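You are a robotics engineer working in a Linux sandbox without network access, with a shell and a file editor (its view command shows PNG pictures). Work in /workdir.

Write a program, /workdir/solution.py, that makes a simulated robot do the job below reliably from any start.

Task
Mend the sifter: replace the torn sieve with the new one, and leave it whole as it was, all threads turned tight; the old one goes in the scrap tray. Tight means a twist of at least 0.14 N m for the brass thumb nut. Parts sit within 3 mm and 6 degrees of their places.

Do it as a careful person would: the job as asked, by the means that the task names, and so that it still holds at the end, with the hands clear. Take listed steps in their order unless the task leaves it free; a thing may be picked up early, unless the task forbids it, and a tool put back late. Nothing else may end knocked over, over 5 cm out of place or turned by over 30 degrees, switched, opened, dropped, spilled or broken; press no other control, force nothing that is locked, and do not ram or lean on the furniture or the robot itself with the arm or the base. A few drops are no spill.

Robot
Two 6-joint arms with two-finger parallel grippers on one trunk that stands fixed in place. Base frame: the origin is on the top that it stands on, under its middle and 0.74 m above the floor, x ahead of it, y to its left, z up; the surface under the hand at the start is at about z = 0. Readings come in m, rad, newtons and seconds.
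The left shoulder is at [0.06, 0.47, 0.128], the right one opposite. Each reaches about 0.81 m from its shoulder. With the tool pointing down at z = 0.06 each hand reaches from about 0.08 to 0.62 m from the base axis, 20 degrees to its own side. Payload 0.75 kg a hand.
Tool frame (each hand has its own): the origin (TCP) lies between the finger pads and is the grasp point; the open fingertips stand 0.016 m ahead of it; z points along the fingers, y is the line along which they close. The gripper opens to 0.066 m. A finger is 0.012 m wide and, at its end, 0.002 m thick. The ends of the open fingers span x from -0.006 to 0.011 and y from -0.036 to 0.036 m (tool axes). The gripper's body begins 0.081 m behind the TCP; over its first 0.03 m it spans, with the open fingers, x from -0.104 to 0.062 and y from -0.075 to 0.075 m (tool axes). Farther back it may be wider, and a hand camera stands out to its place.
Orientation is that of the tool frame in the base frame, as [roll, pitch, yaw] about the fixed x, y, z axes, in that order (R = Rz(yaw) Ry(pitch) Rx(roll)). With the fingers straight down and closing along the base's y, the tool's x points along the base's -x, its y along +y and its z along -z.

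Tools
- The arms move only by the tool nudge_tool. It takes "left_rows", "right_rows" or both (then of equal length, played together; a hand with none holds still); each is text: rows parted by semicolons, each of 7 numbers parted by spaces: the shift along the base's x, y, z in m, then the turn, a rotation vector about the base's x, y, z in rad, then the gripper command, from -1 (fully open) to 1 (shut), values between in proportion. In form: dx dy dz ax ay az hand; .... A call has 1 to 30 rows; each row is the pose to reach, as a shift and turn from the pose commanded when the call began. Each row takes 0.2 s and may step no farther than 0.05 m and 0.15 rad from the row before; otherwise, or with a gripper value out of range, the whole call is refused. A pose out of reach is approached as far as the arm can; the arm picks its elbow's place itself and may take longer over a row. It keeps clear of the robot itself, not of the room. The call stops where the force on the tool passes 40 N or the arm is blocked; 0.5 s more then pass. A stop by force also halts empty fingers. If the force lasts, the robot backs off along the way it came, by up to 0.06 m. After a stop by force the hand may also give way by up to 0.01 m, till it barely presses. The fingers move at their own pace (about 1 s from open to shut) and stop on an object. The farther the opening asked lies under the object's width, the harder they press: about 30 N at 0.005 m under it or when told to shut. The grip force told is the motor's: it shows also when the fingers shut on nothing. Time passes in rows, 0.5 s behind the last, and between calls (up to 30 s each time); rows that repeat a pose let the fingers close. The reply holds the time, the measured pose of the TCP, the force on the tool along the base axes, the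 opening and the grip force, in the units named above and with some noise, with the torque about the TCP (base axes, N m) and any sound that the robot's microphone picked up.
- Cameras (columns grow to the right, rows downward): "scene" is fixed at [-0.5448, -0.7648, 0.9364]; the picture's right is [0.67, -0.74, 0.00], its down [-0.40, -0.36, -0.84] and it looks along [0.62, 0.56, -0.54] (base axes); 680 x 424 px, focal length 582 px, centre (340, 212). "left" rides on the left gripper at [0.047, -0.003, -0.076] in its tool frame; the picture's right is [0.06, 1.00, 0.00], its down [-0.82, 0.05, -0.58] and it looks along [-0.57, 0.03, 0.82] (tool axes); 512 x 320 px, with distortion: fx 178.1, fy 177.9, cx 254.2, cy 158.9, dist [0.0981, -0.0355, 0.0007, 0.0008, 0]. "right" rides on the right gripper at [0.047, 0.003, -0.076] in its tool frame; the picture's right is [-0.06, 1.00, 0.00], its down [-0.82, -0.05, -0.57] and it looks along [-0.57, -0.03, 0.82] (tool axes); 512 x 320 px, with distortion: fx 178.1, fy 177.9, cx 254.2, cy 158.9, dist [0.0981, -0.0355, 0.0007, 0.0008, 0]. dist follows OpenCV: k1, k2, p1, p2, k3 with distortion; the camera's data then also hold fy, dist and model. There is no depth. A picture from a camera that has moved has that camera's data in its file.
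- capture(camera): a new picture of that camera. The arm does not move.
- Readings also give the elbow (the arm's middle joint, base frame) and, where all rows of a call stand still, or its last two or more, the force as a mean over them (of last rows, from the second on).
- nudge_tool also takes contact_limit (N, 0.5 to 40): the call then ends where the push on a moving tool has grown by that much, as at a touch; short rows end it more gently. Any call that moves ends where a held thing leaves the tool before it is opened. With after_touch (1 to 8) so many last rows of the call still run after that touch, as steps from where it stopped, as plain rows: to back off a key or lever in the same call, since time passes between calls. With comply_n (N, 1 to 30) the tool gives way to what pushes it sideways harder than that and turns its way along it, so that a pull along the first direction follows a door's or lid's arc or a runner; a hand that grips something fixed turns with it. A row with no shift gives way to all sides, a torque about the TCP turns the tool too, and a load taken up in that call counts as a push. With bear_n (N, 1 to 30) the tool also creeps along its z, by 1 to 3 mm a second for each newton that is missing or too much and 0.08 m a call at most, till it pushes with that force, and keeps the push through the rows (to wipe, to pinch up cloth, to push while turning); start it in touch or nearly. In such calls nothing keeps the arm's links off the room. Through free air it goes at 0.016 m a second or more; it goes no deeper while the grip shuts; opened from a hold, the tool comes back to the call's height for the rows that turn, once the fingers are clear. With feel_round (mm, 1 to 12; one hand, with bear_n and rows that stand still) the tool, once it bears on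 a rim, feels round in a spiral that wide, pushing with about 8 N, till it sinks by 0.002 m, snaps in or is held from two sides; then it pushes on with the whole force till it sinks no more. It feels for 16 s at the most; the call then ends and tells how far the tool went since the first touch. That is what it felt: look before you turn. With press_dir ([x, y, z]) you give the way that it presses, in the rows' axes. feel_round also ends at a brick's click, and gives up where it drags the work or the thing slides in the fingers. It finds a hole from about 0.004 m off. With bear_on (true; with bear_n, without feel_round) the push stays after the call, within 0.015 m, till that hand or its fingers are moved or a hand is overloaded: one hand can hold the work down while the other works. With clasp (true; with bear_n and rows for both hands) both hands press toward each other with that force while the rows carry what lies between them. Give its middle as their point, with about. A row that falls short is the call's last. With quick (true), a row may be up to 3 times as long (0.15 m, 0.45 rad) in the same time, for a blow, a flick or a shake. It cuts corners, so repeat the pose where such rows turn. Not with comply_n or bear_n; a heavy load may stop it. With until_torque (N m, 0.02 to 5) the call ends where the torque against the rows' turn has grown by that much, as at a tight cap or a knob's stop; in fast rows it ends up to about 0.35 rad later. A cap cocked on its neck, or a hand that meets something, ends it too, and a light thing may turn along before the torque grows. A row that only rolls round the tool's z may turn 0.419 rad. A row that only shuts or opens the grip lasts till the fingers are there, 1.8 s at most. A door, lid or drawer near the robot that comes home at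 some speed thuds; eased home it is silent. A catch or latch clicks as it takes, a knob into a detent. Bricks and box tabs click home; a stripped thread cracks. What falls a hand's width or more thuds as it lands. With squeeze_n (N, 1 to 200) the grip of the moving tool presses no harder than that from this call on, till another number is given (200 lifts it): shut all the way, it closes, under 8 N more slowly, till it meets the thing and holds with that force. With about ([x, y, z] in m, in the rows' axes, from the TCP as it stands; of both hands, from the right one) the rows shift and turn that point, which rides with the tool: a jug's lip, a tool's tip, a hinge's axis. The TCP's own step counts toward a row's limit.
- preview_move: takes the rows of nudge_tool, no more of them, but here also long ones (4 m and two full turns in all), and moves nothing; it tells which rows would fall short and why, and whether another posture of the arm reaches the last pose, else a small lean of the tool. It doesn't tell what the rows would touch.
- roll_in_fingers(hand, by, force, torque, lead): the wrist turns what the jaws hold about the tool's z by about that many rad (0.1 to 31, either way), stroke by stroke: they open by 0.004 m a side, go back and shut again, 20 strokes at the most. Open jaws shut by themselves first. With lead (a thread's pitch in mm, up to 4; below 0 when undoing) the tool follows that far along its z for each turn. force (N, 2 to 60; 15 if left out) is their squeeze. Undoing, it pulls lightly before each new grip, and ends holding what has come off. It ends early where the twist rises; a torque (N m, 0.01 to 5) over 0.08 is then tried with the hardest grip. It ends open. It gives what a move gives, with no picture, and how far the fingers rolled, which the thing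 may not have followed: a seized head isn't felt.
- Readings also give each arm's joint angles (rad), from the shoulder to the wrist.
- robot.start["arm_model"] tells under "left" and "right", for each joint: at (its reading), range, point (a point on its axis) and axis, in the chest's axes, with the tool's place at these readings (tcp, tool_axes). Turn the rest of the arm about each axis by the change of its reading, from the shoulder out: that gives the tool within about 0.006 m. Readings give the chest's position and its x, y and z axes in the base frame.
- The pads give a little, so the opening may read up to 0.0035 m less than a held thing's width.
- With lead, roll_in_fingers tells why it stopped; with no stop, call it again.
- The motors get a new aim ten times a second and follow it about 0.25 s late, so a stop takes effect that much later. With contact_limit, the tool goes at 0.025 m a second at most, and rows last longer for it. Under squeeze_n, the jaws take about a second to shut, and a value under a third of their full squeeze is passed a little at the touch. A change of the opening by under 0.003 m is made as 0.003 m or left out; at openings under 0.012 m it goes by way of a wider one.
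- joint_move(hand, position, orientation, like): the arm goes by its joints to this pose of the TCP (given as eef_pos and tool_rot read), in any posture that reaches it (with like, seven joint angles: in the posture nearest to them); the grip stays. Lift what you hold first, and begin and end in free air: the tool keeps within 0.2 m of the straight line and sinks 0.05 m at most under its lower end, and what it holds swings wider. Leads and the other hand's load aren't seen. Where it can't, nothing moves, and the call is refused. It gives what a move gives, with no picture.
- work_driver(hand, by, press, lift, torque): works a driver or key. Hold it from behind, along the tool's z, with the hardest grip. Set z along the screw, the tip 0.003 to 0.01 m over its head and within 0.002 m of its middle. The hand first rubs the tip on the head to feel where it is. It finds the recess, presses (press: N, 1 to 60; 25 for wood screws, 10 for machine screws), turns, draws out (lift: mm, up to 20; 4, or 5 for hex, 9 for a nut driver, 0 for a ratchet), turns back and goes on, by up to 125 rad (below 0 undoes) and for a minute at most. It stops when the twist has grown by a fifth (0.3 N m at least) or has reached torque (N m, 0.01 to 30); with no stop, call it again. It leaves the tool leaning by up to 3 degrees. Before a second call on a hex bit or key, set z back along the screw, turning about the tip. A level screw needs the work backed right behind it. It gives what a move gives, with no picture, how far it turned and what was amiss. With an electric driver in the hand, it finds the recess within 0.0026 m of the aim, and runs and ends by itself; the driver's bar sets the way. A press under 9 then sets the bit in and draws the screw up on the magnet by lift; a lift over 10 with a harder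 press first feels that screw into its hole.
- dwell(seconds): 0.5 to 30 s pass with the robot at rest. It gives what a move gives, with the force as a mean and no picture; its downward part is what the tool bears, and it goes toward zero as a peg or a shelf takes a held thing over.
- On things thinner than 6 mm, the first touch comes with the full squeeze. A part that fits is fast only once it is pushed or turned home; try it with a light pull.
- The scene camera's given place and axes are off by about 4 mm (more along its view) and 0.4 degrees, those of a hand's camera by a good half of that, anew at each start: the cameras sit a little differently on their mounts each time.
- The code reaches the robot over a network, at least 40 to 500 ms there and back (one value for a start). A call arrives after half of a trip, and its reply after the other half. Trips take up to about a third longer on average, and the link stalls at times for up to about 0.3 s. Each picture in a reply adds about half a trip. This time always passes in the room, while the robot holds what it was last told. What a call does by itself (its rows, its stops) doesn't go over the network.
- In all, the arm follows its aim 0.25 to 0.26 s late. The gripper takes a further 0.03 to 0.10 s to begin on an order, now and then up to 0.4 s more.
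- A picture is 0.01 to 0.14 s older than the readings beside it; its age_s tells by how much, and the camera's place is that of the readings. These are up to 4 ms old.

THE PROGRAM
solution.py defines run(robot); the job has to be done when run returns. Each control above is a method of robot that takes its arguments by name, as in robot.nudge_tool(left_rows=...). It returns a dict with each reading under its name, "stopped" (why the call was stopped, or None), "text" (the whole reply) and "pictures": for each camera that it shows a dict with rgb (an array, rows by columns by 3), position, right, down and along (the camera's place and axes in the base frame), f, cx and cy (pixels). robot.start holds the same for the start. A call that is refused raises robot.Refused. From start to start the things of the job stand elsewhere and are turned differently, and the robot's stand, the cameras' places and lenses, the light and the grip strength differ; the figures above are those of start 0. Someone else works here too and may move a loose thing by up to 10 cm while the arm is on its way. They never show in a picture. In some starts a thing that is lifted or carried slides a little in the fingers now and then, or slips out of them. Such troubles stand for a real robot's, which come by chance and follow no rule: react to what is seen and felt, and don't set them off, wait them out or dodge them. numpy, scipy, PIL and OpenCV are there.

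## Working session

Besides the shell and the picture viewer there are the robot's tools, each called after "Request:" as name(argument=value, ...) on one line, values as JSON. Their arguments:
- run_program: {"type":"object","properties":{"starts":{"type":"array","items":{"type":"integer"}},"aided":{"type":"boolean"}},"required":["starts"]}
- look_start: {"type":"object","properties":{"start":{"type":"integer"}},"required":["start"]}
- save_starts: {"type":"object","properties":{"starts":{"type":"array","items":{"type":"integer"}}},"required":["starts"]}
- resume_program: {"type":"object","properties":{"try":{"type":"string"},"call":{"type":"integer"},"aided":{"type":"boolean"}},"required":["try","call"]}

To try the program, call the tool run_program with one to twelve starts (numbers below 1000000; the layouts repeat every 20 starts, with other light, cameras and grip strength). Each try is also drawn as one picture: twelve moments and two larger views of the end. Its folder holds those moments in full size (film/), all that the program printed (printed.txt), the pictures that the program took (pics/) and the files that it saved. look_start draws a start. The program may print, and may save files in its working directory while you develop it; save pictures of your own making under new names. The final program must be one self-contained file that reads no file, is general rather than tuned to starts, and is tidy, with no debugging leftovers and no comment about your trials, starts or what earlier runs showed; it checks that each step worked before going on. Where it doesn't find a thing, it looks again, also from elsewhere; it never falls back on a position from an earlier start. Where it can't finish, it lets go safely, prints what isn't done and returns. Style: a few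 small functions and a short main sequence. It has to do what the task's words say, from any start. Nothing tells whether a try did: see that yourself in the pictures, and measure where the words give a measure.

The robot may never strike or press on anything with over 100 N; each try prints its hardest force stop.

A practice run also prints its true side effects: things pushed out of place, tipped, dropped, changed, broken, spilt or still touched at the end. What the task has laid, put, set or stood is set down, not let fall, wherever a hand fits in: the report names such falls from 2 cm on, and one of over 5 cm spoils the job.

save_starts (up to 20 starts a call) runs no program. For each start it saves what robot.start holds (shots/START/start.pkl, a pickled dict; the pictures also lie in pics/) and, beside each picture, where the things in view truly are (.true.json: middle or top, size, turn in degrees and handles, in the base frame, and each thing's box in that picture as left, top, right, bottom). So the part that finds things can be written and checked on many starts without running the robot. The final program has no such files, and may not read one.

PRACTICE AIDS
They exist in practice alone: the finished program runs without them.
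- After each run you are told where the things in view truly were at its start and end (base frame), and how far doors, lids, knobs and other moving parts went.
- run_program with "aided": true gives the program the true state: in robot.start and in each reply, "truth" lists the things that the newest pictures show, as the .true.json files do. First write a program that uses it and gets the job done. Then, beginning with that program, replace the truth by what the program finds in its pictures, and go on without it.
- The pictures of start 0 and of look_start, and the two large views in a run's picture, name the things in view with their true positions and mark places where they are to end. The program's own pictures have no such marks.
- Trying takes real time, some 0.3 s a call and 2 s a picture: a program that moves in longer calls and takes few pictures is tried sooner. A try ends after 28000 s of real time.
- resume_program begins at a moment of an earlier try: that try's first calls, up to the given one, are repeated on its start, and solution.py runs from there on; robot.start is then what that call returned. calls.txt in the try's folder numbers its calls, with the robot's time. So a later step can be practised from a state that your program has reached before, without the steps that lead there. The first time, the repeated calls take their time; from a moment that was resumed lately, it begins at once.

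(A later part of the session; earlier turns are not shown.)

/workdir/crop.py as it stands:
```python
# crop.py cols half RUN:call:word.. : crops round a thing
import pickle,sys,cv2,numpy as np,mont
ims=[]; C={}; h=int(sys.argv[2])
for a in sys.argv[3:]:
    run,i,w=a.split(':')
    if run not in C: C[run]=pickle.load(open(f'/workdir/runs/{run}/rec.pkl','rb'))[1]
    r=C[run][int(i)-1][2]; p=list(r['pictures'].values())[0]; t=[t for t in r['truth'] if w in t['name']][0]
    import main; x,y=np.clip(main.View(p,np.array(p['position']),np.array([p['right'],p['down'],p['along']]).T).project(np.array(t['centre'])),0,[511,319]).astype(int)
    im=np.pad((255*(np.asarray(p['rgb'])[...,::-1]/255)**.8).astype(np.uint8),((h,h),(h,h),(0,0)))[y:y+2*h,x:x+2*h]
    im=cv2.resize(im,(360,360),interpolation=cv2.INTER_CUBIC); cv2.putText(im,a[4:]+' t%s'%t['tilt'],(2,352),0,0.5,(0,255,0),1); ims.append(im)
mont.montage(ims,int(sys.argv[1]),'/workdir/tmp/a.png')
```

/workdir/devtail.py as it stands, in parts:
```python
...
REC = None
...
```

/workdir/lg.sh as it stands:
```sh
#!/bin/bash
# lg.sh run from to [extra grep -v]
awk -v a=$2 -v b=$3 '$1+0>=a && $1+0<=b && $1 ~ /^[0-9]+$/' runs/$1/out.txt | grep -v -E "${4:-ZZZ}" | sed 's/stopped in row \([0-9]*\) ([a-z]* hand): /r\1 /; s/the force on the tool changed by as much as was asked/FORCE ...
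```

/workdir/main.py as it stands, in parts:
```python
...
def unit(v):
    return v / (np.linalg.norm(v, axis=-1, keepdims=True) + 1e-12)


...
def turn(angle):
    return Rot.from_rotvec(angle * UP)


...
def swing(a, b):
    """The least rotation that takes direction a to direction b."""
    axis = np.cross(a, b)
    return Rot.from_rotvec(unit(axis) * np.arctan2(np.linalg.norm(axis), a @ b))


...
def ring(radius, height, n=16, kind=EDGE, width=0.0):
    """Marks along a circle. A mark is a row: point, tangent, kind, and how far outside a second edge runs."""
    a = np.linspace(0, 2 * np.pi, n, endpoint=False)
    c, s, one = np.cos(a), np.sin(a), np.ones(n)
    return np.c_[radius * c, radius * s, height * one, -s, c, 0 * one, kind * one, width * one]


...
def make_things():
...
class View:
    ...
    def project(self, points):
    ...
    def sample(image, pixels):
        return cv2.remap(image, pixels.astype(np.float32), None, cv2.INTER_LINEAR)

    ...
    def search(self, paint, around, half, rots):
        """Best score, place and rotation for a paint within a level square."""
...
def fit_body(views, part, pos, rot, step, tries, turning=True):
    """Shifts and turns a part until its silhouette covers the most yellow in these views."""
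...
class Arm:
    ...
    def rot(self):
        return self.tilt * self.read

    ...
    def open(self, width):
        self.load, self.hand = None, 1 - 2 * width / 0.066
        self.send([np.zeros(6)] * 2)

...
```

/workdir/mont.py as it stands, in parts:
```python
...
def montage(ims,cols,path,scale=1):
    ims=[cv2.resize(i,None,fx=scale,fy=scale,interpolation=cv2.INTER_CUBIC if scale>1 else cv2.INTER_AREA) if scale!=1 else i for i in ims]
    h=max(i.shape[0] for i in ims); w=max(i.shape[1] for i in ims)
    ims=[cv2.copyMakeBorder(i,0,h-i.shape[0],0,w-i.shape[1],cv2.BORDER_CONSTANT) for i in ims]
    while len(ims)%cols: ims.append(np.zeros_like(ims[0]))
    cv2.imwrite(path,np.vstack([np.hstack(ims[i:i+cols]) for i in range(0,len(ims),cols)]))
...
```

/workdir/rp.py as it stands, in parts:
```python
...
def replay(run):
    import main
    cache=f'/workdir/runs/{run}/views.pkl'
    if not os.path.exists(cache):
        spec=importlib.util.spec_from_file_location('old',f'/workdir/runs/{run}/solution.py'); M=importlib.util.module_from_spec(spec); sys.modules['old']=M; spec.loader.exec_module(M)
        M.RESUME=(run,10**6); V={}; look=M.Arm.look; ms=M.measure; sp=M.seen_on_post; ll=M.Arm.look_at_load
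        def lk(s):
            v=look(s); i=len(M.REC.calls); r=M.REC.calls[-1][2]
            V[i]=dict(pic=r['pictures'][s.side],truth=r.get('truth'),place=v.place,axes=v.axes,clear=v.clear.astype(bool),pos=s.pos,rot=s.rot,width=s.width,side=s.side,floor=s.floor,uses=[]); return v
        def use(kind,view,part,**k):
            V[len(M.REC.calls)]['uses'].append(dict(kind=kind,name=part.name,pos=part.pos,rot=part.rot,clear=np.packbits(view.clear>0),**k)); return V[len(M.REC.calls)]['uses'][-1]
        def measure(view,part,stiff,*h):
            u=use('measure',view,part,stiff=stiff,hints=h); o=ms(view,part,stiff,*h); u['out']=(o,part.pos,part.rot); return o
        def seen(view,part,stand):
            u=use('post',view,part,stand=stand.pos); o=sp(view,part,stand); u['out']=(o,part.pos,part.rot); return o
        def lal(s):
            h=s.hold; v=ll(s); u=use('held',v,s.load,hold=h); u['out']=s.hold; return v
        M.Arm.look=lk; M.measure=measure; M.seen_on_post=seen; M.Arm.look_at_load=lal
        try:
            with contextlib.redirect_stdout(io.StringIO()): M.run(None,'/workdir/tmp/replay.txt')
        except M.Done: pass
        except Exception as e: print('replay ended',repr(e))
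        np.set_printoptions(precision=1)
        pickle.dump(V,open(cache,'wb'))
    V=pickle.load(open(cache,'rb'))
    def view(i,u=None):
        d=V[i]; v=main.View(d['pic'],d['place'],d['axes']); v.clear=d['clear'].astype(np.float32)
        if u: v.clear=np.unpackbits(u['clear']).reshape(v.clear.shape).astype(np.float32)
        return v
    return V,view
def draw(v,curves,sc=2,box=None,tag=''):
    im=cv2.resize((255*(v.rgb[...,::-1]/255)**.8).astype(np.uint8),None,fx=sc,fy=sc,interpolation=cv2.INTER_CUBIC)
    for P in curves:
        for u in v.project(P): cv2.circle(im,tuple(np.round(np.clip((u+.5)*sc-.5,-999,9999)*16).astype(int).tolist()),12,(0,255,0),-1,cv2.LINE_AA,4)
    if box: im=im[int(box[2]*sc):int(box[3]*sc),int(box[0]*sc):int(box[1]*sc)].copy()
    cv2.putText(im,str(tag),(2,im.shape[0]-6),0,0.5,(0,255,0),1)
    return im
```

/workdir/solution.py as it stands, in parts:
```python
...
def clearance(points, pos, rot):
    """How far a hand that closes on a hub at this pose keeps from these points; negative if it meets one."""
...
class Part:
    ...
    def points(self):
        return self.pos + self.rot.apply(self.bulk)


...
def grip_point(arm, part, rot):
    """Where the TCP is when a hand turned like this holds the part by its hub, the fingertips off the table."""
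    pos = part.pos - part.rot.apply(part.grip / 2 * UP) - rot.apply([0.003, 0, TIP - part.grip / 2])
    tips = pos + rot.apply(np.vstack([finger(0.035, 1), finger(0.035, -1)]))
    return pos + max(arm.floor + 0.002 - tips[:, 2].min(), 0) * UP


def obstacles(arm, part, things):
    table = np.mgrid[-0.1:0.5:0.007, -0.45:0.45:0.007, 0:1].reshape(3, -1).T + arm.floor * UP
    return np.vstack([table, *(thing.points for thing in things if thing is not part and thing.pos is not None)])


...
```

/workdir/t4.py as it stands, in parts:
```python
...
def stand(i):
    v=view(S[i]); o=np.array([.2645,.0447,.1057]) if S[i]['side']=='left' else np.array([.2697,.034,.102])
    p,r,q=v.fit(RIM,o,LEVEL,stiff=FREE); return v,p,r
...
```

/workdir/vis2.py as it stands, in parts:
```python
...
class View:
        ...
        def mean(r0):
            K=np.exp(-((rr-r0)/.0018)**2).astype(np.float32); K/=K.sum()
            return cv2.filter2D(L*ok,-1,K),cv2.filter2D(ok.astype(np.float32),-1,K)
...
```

View /workdir/tmp/a.png

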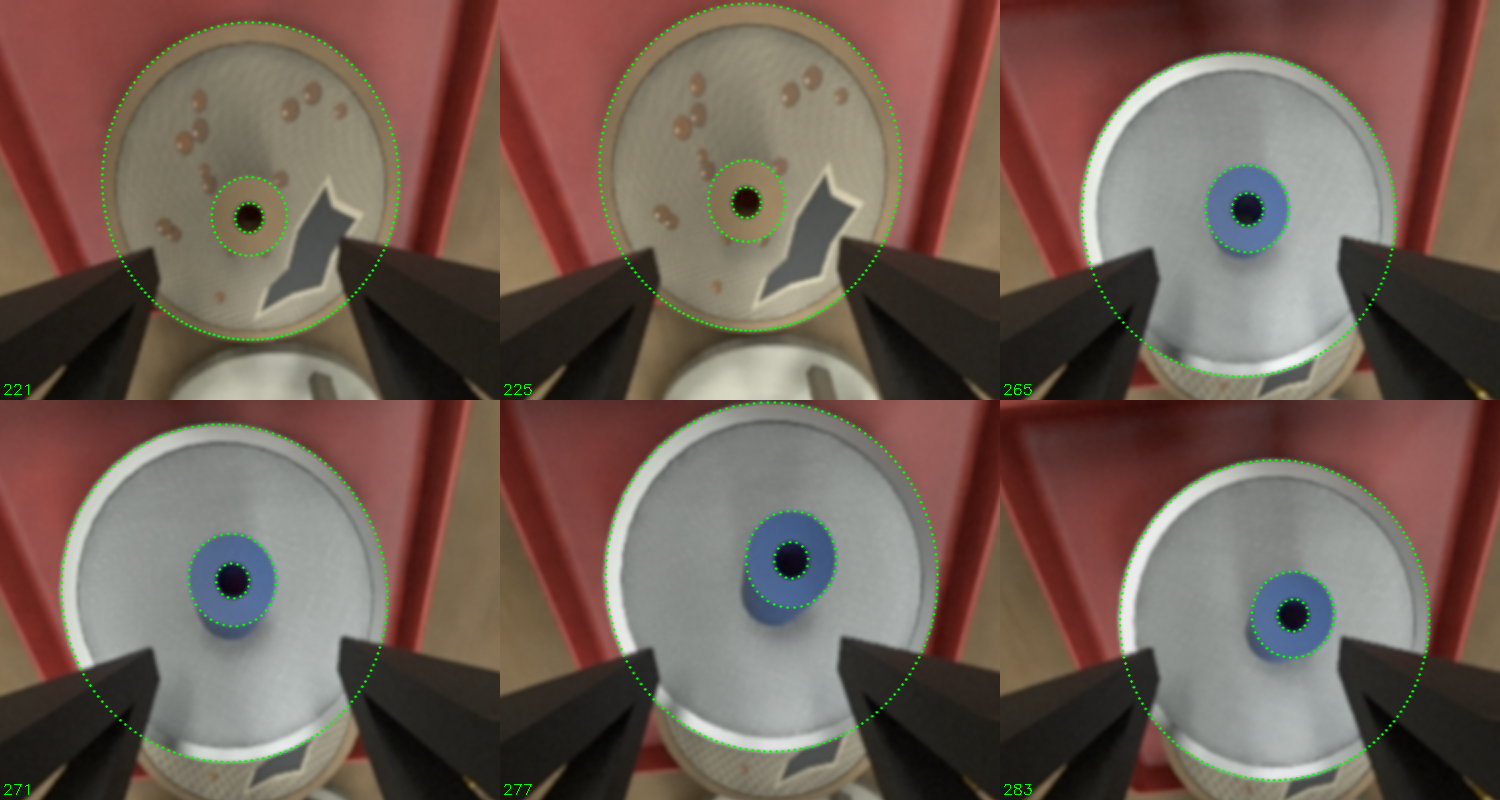

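```bash
cd /workdir && sed -i "s/t=\[t for t in r\['truth'\] if w in t\['name'\]\]\[0\]/t=[t for c in C[run][:int(i)] for t in (c[2].get('truth') or [] if isinstance(c[2],dict) else []) if w in t['name']][-1]/; s/(360,360)/(300,300)/; s/(2,352)/(2,292)/" crop.py && python3 crop.py 5 45 024_start13:380:nut 024_start13:412:nut 024_start13:457:nut 024_start13:397:nut 024_start13:404:nut 024_start2:213:nut 024_start2:215:nut 024_start2:217:nut 024_start2:219:nut 024_start2:257:nut 024_start11:204:nut 024_start11:206:nut 024_start11:208:nut 024_start11:210:nut 024_start11:217:nut 024_start11:569:nut 024_start11:571:nut 024_start11:573:nut 024_start11:575:nut 024_start11:582:nut
```

```text
(no output)
```

View /workdir/tmp/a.png

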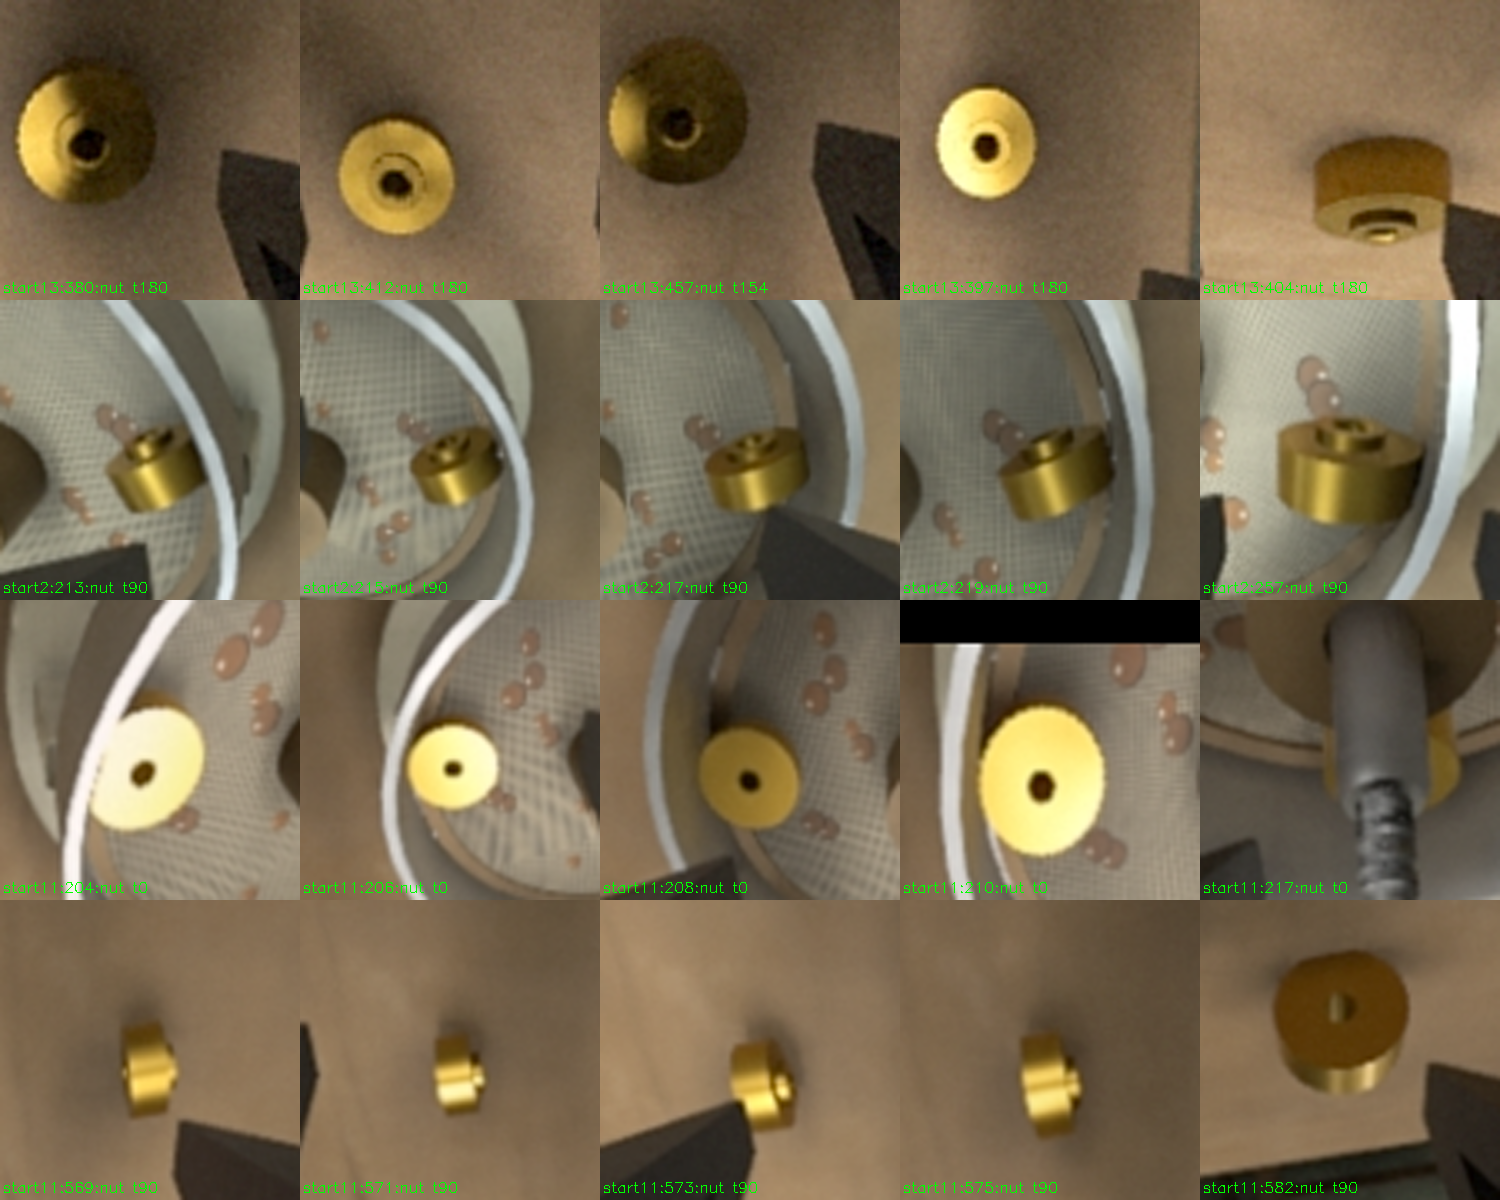

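```bash
cd /workdir && cat > t30.py <<'E'
import importlib.util,sys,numpy as np,io,contextlib
run='024_start2'
spec=importlib.util.spec_from_file_location('old',f'/workdir/runs/{run}/solution.py'); M=importlib.util.module_from_spec(spec); sys.modules['old']=M; spec.loader.exec_module(M)
M.RESUME=(run,253); ch=M.choose; out=[]
def choose(arm,options,points,rise):
    ranked=sorted(options,key=lambda o:.004*o[0]-min(M.clearance(points,*o[1:]),.008)); n=len(M.REC.calls)
    try: return ch(arm,options,points,rise)
    finally:
        for k,(c,p,r) in enumerate(ranked[:36]):
            t=M.REC.calls[n+k][2]['text'] if n+k<len(M.REC.calls) else ''
            if k%2==0: out.append('%.2f %.1f z%s x%s %s'%(c,1e3*M.clearance(points,p,r),np.round(r.apply(M.UP),2),np.round(r.apply([1,0,0]),2),t[:230 if k<5 else 100].replace('\n',' ')))
M.choose=choose
try:
    with contextlib.redirect_stdout(io.StringIO()): M.run(None,'/workdir/tmp/replay.txt')
except BaseException as e: print(repr(e))
print('\n'.join(out))
E
python3 t30.py; cat devtail.py | head -60
```

```text
Done()
1.06 -2.8 z[-0.79  0.26 -0.55] x[ 0.04  0.93  0.37] left hand would fall short: row 1, 2 (row 1: the arm is stretched; short by 0.018 m and 0.82 rad; no clear posture reaches the last pose from here)
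0.81 -4.3 z[-0.3   0.5  -0.81] x[-0.35  0.73  0.58] left hand would fall short: row 1, 2 (row 1: the arm is stretched; short by 0.017 m and 0.628 rad; no clear posture reaches the last pose from here)
0.83 -4.4 z[-0.43  0.43 -0.79] x[-0.24  0.79  0.56] left hand would fall short: row 1, 2 (row 1: the arm is stretched; short by 0.018 m and 0.628 rad; no clear posture reaches the last pose from here)
0.89 -4.6 z[-0.47  0.54 -0.7 ] x[-0.18  0.72  0.67] left hand would fall short: row 1, 2 (row 1: the arm is stretched; short by 0.017 m and 0.75 rad; no
0.82 -5.1 z[-0.24  0.53 -0.81] x[-0.4   0.71  0.58] left hand would fall short: row 1, 2 (row 1: the arm is stretched; short by 0.017 m and 0.628 rad; n
0.85 -5.1 z[-0.18  0.42 -0.89] x[-0.43  0.78  0.45] left hand would fall short: row 1, 2 (row 1: the arm is stretched; short by 0.016 m and 0.489 rad; n
1.04 -4.4 z[-0.67  0.17 -0.72] x[-0.15  0.92  0.35] left hand would fall short: row 1, 2 (row 1: the arm is stretched; short by 0.018 m and 0.646 rad; n
1.48 -2.8 z[-0.77 -0.03 -0.64] x[-0.2   0.96  0.19] left hand would fall short: row 1, 2 (row 1: the arm is stretched; short by 0.018 m and 0.681 rad; n
0.92 -5.3 z[-0.58  0.48 -0.65] x[-0.05  0.78  0.62] left hand would fall short: row 1, 2 (row 1: the arm is stretched; short by 0.017 m and 0.768 rad; n
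1.40 -3.6 z[-0.34  0.48 -0.81] x[ 0.32 -0.75 -0.58] left hand would fall short: row 1, 2 (row 1: the arm is stretched; short by 0.019 m and 1.955 rad; n
1.43 -3.6 z[-0.38  0.58 -0.72] x[ 0.27 -0.67 -0.69] left hand would fall short: row 1, 2 (row 1: the arm is stretched; short by 0.019 m and 2.025 rad; n
1.46 -3.6 z[-0.29  0.36 -0.89] x[ 0.37 -0.81 -0.45] left hand would fall short: row 1, 2 (row 1: the arm is stretched; short by 0.018 m and 1.798 rad; n
1.34 -4.4 z[-0.64  0.03 -0.76] x[-0.24  0.94  0.24] left hand would fall short: row 1, 2 (row 1: the arm is stretched; short by 0.018 m and 0.541 rad; n
0.88 -6.5 z[-0.35  0.6  -0.72] x[-0.31  0.65  0.69] left hand would fall short: row 1, 2 (row 1: the arm is stretched; short by 0.017 m and 0.75 rad; no
1.22 -5.3 z[-0.5   0.1  -0.86] x[-0.3   0.91  0.28] left hand would fall short: row 1, 2 (row 1: the arm is stretched; short by 0.017 m and 0.454 rad; n
1.62 -4.0 z[-0.71  0.42 -0.56] x[-0.09 -0.85 -0.52] left hand would fall short: row 1, 2 (row 1: the arm is stretched; short by 0.015 m and 1.745 rad; n
2.09 -2.2 z[-0.8  -0.04 -0.6 ] x[ 0.18 -0.97 -0.18] left hand would fall short: row 1, 2 (row 1: the arm is stretched; short by 0.008 m and 0.785 rad; n
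1.69 -4.0 z[-0.71  0.15 -0.69] x[ 0.13 -0.93 -0.33] 


# ---- dev only
import pickle, traceback
np.set_printoptions(suppress=True, precision=2, linewidth=200, sign=' ')
_run = run
REC = None
OUT = None
def log(*a):
    print('%3d %5.0f' % (len(REC.calls), REC.clock), *a, file=OUT, flush=True)
class Done(BaseException): pass
class Recorder:
    def __init__(s, robot, resume=None):
        s.robot = robot; s.calls = []; s.old = []; s.clock = 0; s.npic = 0
        s.Refused = robot.Refused if robot else type('Refused', (Exception,), {})
        if resume:
            s.start, old = pickle.load(open(f'/workdir/runs/{resume[0]}/rec.pkl', 'rb')); s.old = old[:resume[1]]
        else: s.start = robot.start
    def __getattr__(s, name):
        def call(**k):
            i = len(s.calls)
            if i < len(s.old):
                assert s.old[i][0] == name, (i, name, s.old[i][0]); r = s.old[i][2]
            elif s.robot is None: raise Done()
            else: r = getattr(s.robot, name)(**k)
            s.calls.append((name, k, r)); s.clock = r.get('clock', s.clock)
            for l in r['text'].split('\n'):
                if any(w in l for w in ('thud', 'crack', 'click', 'sound', 'heard')): log('    SOUND', l[:200])
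            if r.get('truth') and name == 'capture':
                log('      T', *['%s %s %s %s' % (t['name'].split()[-1 if 'sieve' not in t['name'] else 0], np.round(np.array(t['centre']) * 1e3).astype(int).tolist(), t['yaw'], t['tilt']) for t in r['truth'] if t['name'] in ('brass thumb nut', 'yellow sweeper', 'new sieve', 'torn sieve')])
            return r
        return call
def run(robot, out='out.txt'):
    global REC, OUT
    REC = Recorder(robot, RESUME); OUT = open(out, 'w')
    try: _run(REC)
    except Exception: log(traceback.format_exc()); raise
    finally:
        if robot: pickle.dump((REC.start, REC.calls), open('rec.pkl', 'wb'))
```

```bash
cd /workdir && cat > t30.py <<'E'
import importlib.util,sys,numpy as np,io,contextlib,pickle
run='024_start2'
spec=importlib.util.spec_from_file_location('old',f'/workdir/runs/{run}/solution.py'); M=importlib.util.module_from_spec(spec); sys.modules['old']=M; spec.loader.exec_module(M)
M.RESUME=(run,253); ch=M.choose_grip; out=[]
def choose_grip(arm,part,things,grips,rise):
    grips=list(grips); pts=M.obstacles(arm,part,things); out.append(f'{things.stand.pos*1e3} {part.pos*1e3} {part.points.mean(0)*1e3} floor {arm.floor}')
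    o=[(M.clearance(pts,M.grip_point(arm,part,r),r),c,r) for c,r in grips]
    for cl,c,r in sorted(o,key=lambda o:-o[0])[:10]: out.append('%.2f %.1f z%s x%s %s'%(c,1e3*cl,np.round(r.apply(M.UP),2),np.round(r.apply([1,0,0]),2),M.grip_point(arm,part,r)*1e3))
    return ch(arm,part,things,grips,rise)
M.choose_grip=choose_grip
try:
    with contextlib.redirect_stdout(io.StringIO()): M.run(None,'/workdir/tmp/replay.txt')
except BaseException as e: print(repr(e))
print('\n'.join(out))
E
python3 t30.py; ./lg.sh 024_start2 0 270 | grep -E "level|measure sifter" | tail -4
```

```text
Done()
[ 314.64   36.59  103.83] [ 368.5    40.34   79.32] [ 364.83   47.39   78.9 ] floor -0.0007702391318608753
3.29 -1.5 z[ 0.31  0.1  -0.94] x[-0.83 -0.45 -0.32] [ 365.16   44.68   91.14]
2.97 -1.5 z[ 0.26  0.08 -0.96] x[ 0.85  0.46  0.27] [ 360.7    42.26   89.57]
2.09 -2.2 z[-0.8  -0.04 -0.6 ] x[ 0.18 -0.97 -0.18] [ 375.17   47.96   86.61]
1.79 -2.2 z[-0.82  0.1  -0.56] x[ 0.06 -0.96 -0.26] [ 375.75   46.24   86.49]
1.06 -2.8 z[-0.79  0.26 -0.55] x[ 0.04  0.93  0.37] [ 375.5    38.75   84.46]
1.48 -2.8 z[-0.77 -0.03 -0.64] x[-0.2   0.96  0.19] [ 375.93   42.01   86.  ]
1.16 -2.8 z[-0.79  0.11 -0.6 ] x[-0.08  0.96  0.29] [ 375.82   40.33   85.3 ]
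1.80 -2.8 z[-0.73 -0.17 -0.66] x[-0.31  0.95  0.09] [ 375.82   43.74   86.55]
2.41 -2.9 z[-0.76 -0.19 -0.62] x[ 0.3  -0.95 -0.08] [ 374.39   49.6    86.57]
3.06 -2.9 z[-0.64 -0.46 -0.61] x[ 0.51 -0.85  0.1 ] [ 372.3    52.51   85.98]
176 309 measure sifter q 1.00 [314.89 36.33 104.04] [-0.09 0.13 -0. ]
176 309 level left [315.16 36.52 104.04] [0.79 0.65 0. ]
178 313 measure sifter q 1.00 [314.77 36.66 103.83] [0.05 -0.1 0. ]
178 313 level left [314.64 36.59 103.83] [0.73 0.76 -0. ]
```

```bash
cd /workdir && cat > t31.py <<'E'
import rp,glob,os,numpy as np,main as M,collections
M.log=lambda *a:None
R=collections.defaultdict(list)
def stats(v,p):
    hs=np.arange(-.004,.0081,.0005)
    disc=np.vstack([M.ring(r,0,16)[:,:3] for r in (.0015,.0025,.0032)])
    dark=v.sample(v.tone['light'],v.project(p+disc+hs[:,None,None]*M.UP)).mean(1)
    ways=M.turn(np.arctan2(*(v.place-p)[1::-1])+np.linspace(-.9,.9,9)[:,None]).apply([1.,0,0])
    light=v.sample(v.tone['light'],v.project(p+np.arange(.003,.0111,.0005)[:,None,None]*ways)).mean(1)
    dip=(np.minimum(np.maximum.accumulate(light),np.maximum.accumulate(light[::-1])[::-1])-light).max()
    e=v.place-p
    return hs[dark.argmin()]*1e3,dip,np.degrees(np.arctan2(np.hypot(*e[:2]),e[2]))
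for d in sorted(glob.glob('runs/02[0-4]_*/views.pkl')):
    run=d.split('/')[1]; V,view=rp.replay(run)
    for i,x in V.items():
        u=[u for u in x['uses'] if u['kind']=='measure' and u['name']=='thumb nut' and u['out'][0]]
        t=[t for t in x['truth'] or [] if 'nut' in t['name']]
        if not u or not t or t[0]['centre'][2]>.02: continue
        R[t[0]['tilt']>90,x['pos'][2]<.07].append((*stats(view(i),u[0]['out'][1]),run,i))
for k in sorted(R):
    a=np.array([r[:3] for r in R[k]]); print(k,len(a),'h',np.percentile(a[:,0],[0,5,50,95,100]),'dip',np.round(np.percentile(a[:,1],[0,50,95,100]),3).tolist(),'angle',a[:,2].mean().round())
    if k[0]: print([(round(r[0],1),round(float(r[1]),2),r[3],r[4]) for r in R[k]])
E
python3 t31.py; ./lg.sh 024_start13 470 500 "trimmed|measure sifter|glimpse|held" | cut -c1-150 | sed 's/T new.*nut/T nut/; s/torn.*//'
```

```text
(False, np.False_) 31 h [-2.5 -2.5 -1.5 -1.  -0.5] dip [0.0, 0.0, 0.001, 0.028] angle 18.0
(False, np.True_) 47 h [-2.5 -1.8 -0.5  0.5  0.5] dip [0.0, 0.0, 0.01, 0.013] angle 22.0
(True, np.False_) 4 h [ 1.   1.   1.2  1.5  1.5] dip [0.017, 0.11, 0.134, 0.136] angle 19.0
[(np.float64(1.0), 0.02, '023_start0', 128), (np.float64(1.5), 0.14, '023_start0', 328), (np.float64(1.5), 0.1, '024_start13', 377), (np.float64(1.0), 0.12, '024_start13', 411)]
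(True, np.True_) 3 h [-0.5 -0.3  1.5  1.5  1.5] dip [0.109, 0.238, 0.369, 0.384] angle 23.0
[(np.float64(1.5), 0.38, '023_start0', 130), (np.float64(1.5), 0.24, '023_start0', 330), (np.float64(-0.5), 0.11, '024_start13', 379)]
471 783 T nut [315, -61, 170] 44.0 177 
474 786 T nut [313, -61, 151] 44.0 177 
474 786 lowered 8 [-1.38 -0.2 -2.32] [3.7, 4.7, 0.0]
475 786 T nut [313, -61, 151] 44.0 177 
478 790 T nut [314, -60, 142] 44.0 178 
478 790 lowered 8 [-0.45 -0.28 0.18] [3.6, 5.1, 0.4]
482 795 T nut [315, -60, 132] 45.0 180 
482 795 level right [318.76 -62.55 102.14] [3.32 2.13 -0. ]
483 795 T nut [315, -60, 132] 45.0 180 
483 795 on post? thumb nut q 0.76 s 0.50 [-0.35 -0.27 -2.87] -0.0
487 803 wobble [-5.35 -6.19 0.18] -2.1
488 803 T nut [315, -60, 132] 45.0 180 
488 803 on post? thumb nut q 0.75 s 0.50 [-0.39 -0.06 -3.68] 0.0
491 812 screw 0 False False wound 2.60 w 0.0255 [0.06, -0.04, 0.02] [-2.9, -1.1, 1.1]
493 817 wobble [-1.67 -1.87 0.04] -5.2
494 817 T nut [316, -60, 132] 109.0 180 
494 817 on post? thumb nut q 0.66 s 0.50 [0.31 -0.33 -4.07] -0.0
496 826 screw 1 False False wound 2.60 w 0.0273 [0.07, 0.02, 0.02] [-2.5, -1.0, 0.5]
498 831 wobble [0.5 -3.73 0.25] -5.2
499 831 T nut [315, -61, 132] 171.0 180 
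499 831 on post? thumb nut q 0.79 s 0.50 [-0.07 -0.56 -3.73] 0.0
```

```bash
cd /workdir && cat > t32.py <<'E'
# near views of fallen parts: near-only silhouette fit against the prior
import rp,glob,re,numpy as np,main as M,mont
M.log=lambda *a:None
T=M.make_things(); ims=[]
for f in sorted(glob.glob('runs/02[34]_*/views.pkl')):
    run=f.split('/')[1]; V,view=rp.replay(run); last=None; n=0
    for l in open(f'runs/{run}/out.txt'):
        m=re.search(r'fallen (.*) q \S+ \[(.*)\] axis \[(.*)\]',l)
        if m: last=m
        m=re.search(r'near q (\S+) \[(.*)\] axis \[(.*)\]',l)
        if m and last[1]=='thumb nut' and int(l.split()[0]) in V:
            n+=1
            if run=='024_start2' and n>1: continue
            i=int(l.split()[0]); v=view(i); pos=np.array(last[2].split(),float)/1e3; ax=M.unit(np.array(m[3].split(),float)); rot=M.swing(M.UP,ax+1e-6)
            mid=pos-M.unit(np.array(last[3].split(),float))*.007; pos=mid+ax*.007
            fit=M.fit_body([v],T.nut,pos,rot,.005,200,False); t=[t for t in V[i]['truth'] if 'nut' in t['name']]
            d=V[i]['rot'].inv().apply(fit.pos-pos)*1e3; rng=(np.linalg.norm(fit.pos-v.place)-np.linalg.norm(pos-v.place))*1e3
            print(run,i,'old q',m[1],'q %.2f'%fit.share,'tool shift',d,'range %.1f'%rng,'mid',(fit.pos-ax*.007)*1e3,t and (t[0]['centre'],t[0]['tilt']),'lean %.2f'%np.arccos(-V[i]['rot'].apply(M.UP)[2]))
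            x,y=np.clip(v.project(mid),50,[460,270]); ims.append(rp.draw(v,[fit.pos+rot.apply(np.vstack([M.ring(.014,0,30),M.ring(.014,-.0105,30)])[:,:3])],3,(int(x)-50,int(x)+50,int(y)-50,int(y)+50),run[4:]+' %d'%i))
mont.montage(ims,5,'tmp/a.png')
E
python3 t32.py
```

```text
023_start6 238 old q 0.58 q 0.89 tool shift [ 1.6 -0.8  4.6] range 3.7 mid [231.7 -48.6  76.8] ([0.235, -0.053, 0.081], 90) lean 0.28
024_start11 217 old q 0.07 q 0.71 tool shift [-114.    45.6  377.5] range 396.2 mid [ 677.5    5.7 -167.5] ([0.367, -0.016, 0.075], 0) lean 0.60
024_start11 282 old q 0.73 q 0.92 tool shift [ 1.6  0.4 -6.8] range -7.0 mid [364.7  -8.8  85.3] ([0.367, -0.016, 0.075], 0) lean 0.45
024_start11 393 old q 0.81 q 0.86 tool shift [  0.5   6.3 -18.1] range -17.0 mid [153.5 -76.2  70.7] ([0.067, -0.239, 0.013], 90) lean 0.75
024_start11 496 old q 0.94 q 0.75 tool shift [ 20.    0.5 -32.7] range -37.1 mid [ 175.1 -120.6   56.2] ([0.067, -0.239, 0.013], 90) lean 0.88
024_start11 582 old q 0.59 q 0.80 tool shift [ 1.6  8.1  0.1] range -0.3 mid [  65.6 -237.3    8.3] ([0.067, -0.24, 0.013], 90) lean 0.70
024_start12 244 old q 0.45 q 0.82 tool shift [-19.6  12.3  82.7] range 85.3 mid [ 355.    98.5   18.3] ([0.337, 0.039, 0.081], 90) lean 0.52
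024_start13 404 old q 0.24 q 0.93 tool shift [-8.  14.1 -2.2] range 0.5 mid [  16.8 -189.7   12.2] ([0.01, -0.206, 0.007], 180) lean 0.89
024_start13 436 old q 0.64 q 0.88 tool shift [-2.8  3.1  2.5] range 3.2 mid [  19.1 -208.4    2.3] ([0.01, -0.206, 0.007], 180) lean 0.06
024_start14 229 old q 0.78 q 0.90 tool shift [ 0.4 -0.6  0.2] range 0.1 mid [ 276.  -100.3   87.5] ([0.272, -0.093, 0.075], 0) lean 0.61
024_start14 305 old q 0.42 q 0.88 tool shift [-24.5   0.8  45.6] range 51.5 mid [232.9 -98.4  47.8] ([0.27, -0.079, 0.075], 0) lean 0.46
024_start2 257 old q 0.84 q 0.88 tool shift [ 0.2  0.2  0.4] range 0.4 mid [ 365.3   46.7   78.5] ([0.366, 0.051, 0.081], 90) lean 0.24
024_start8 219 old q 0.92 q 0.91 tool shift [ 0.6 -0.8  0.6] range 0.3 mid [ 233.7   76.4   81.1] ([0.235, 0.073, 0.075], 0) lean 0.15
```

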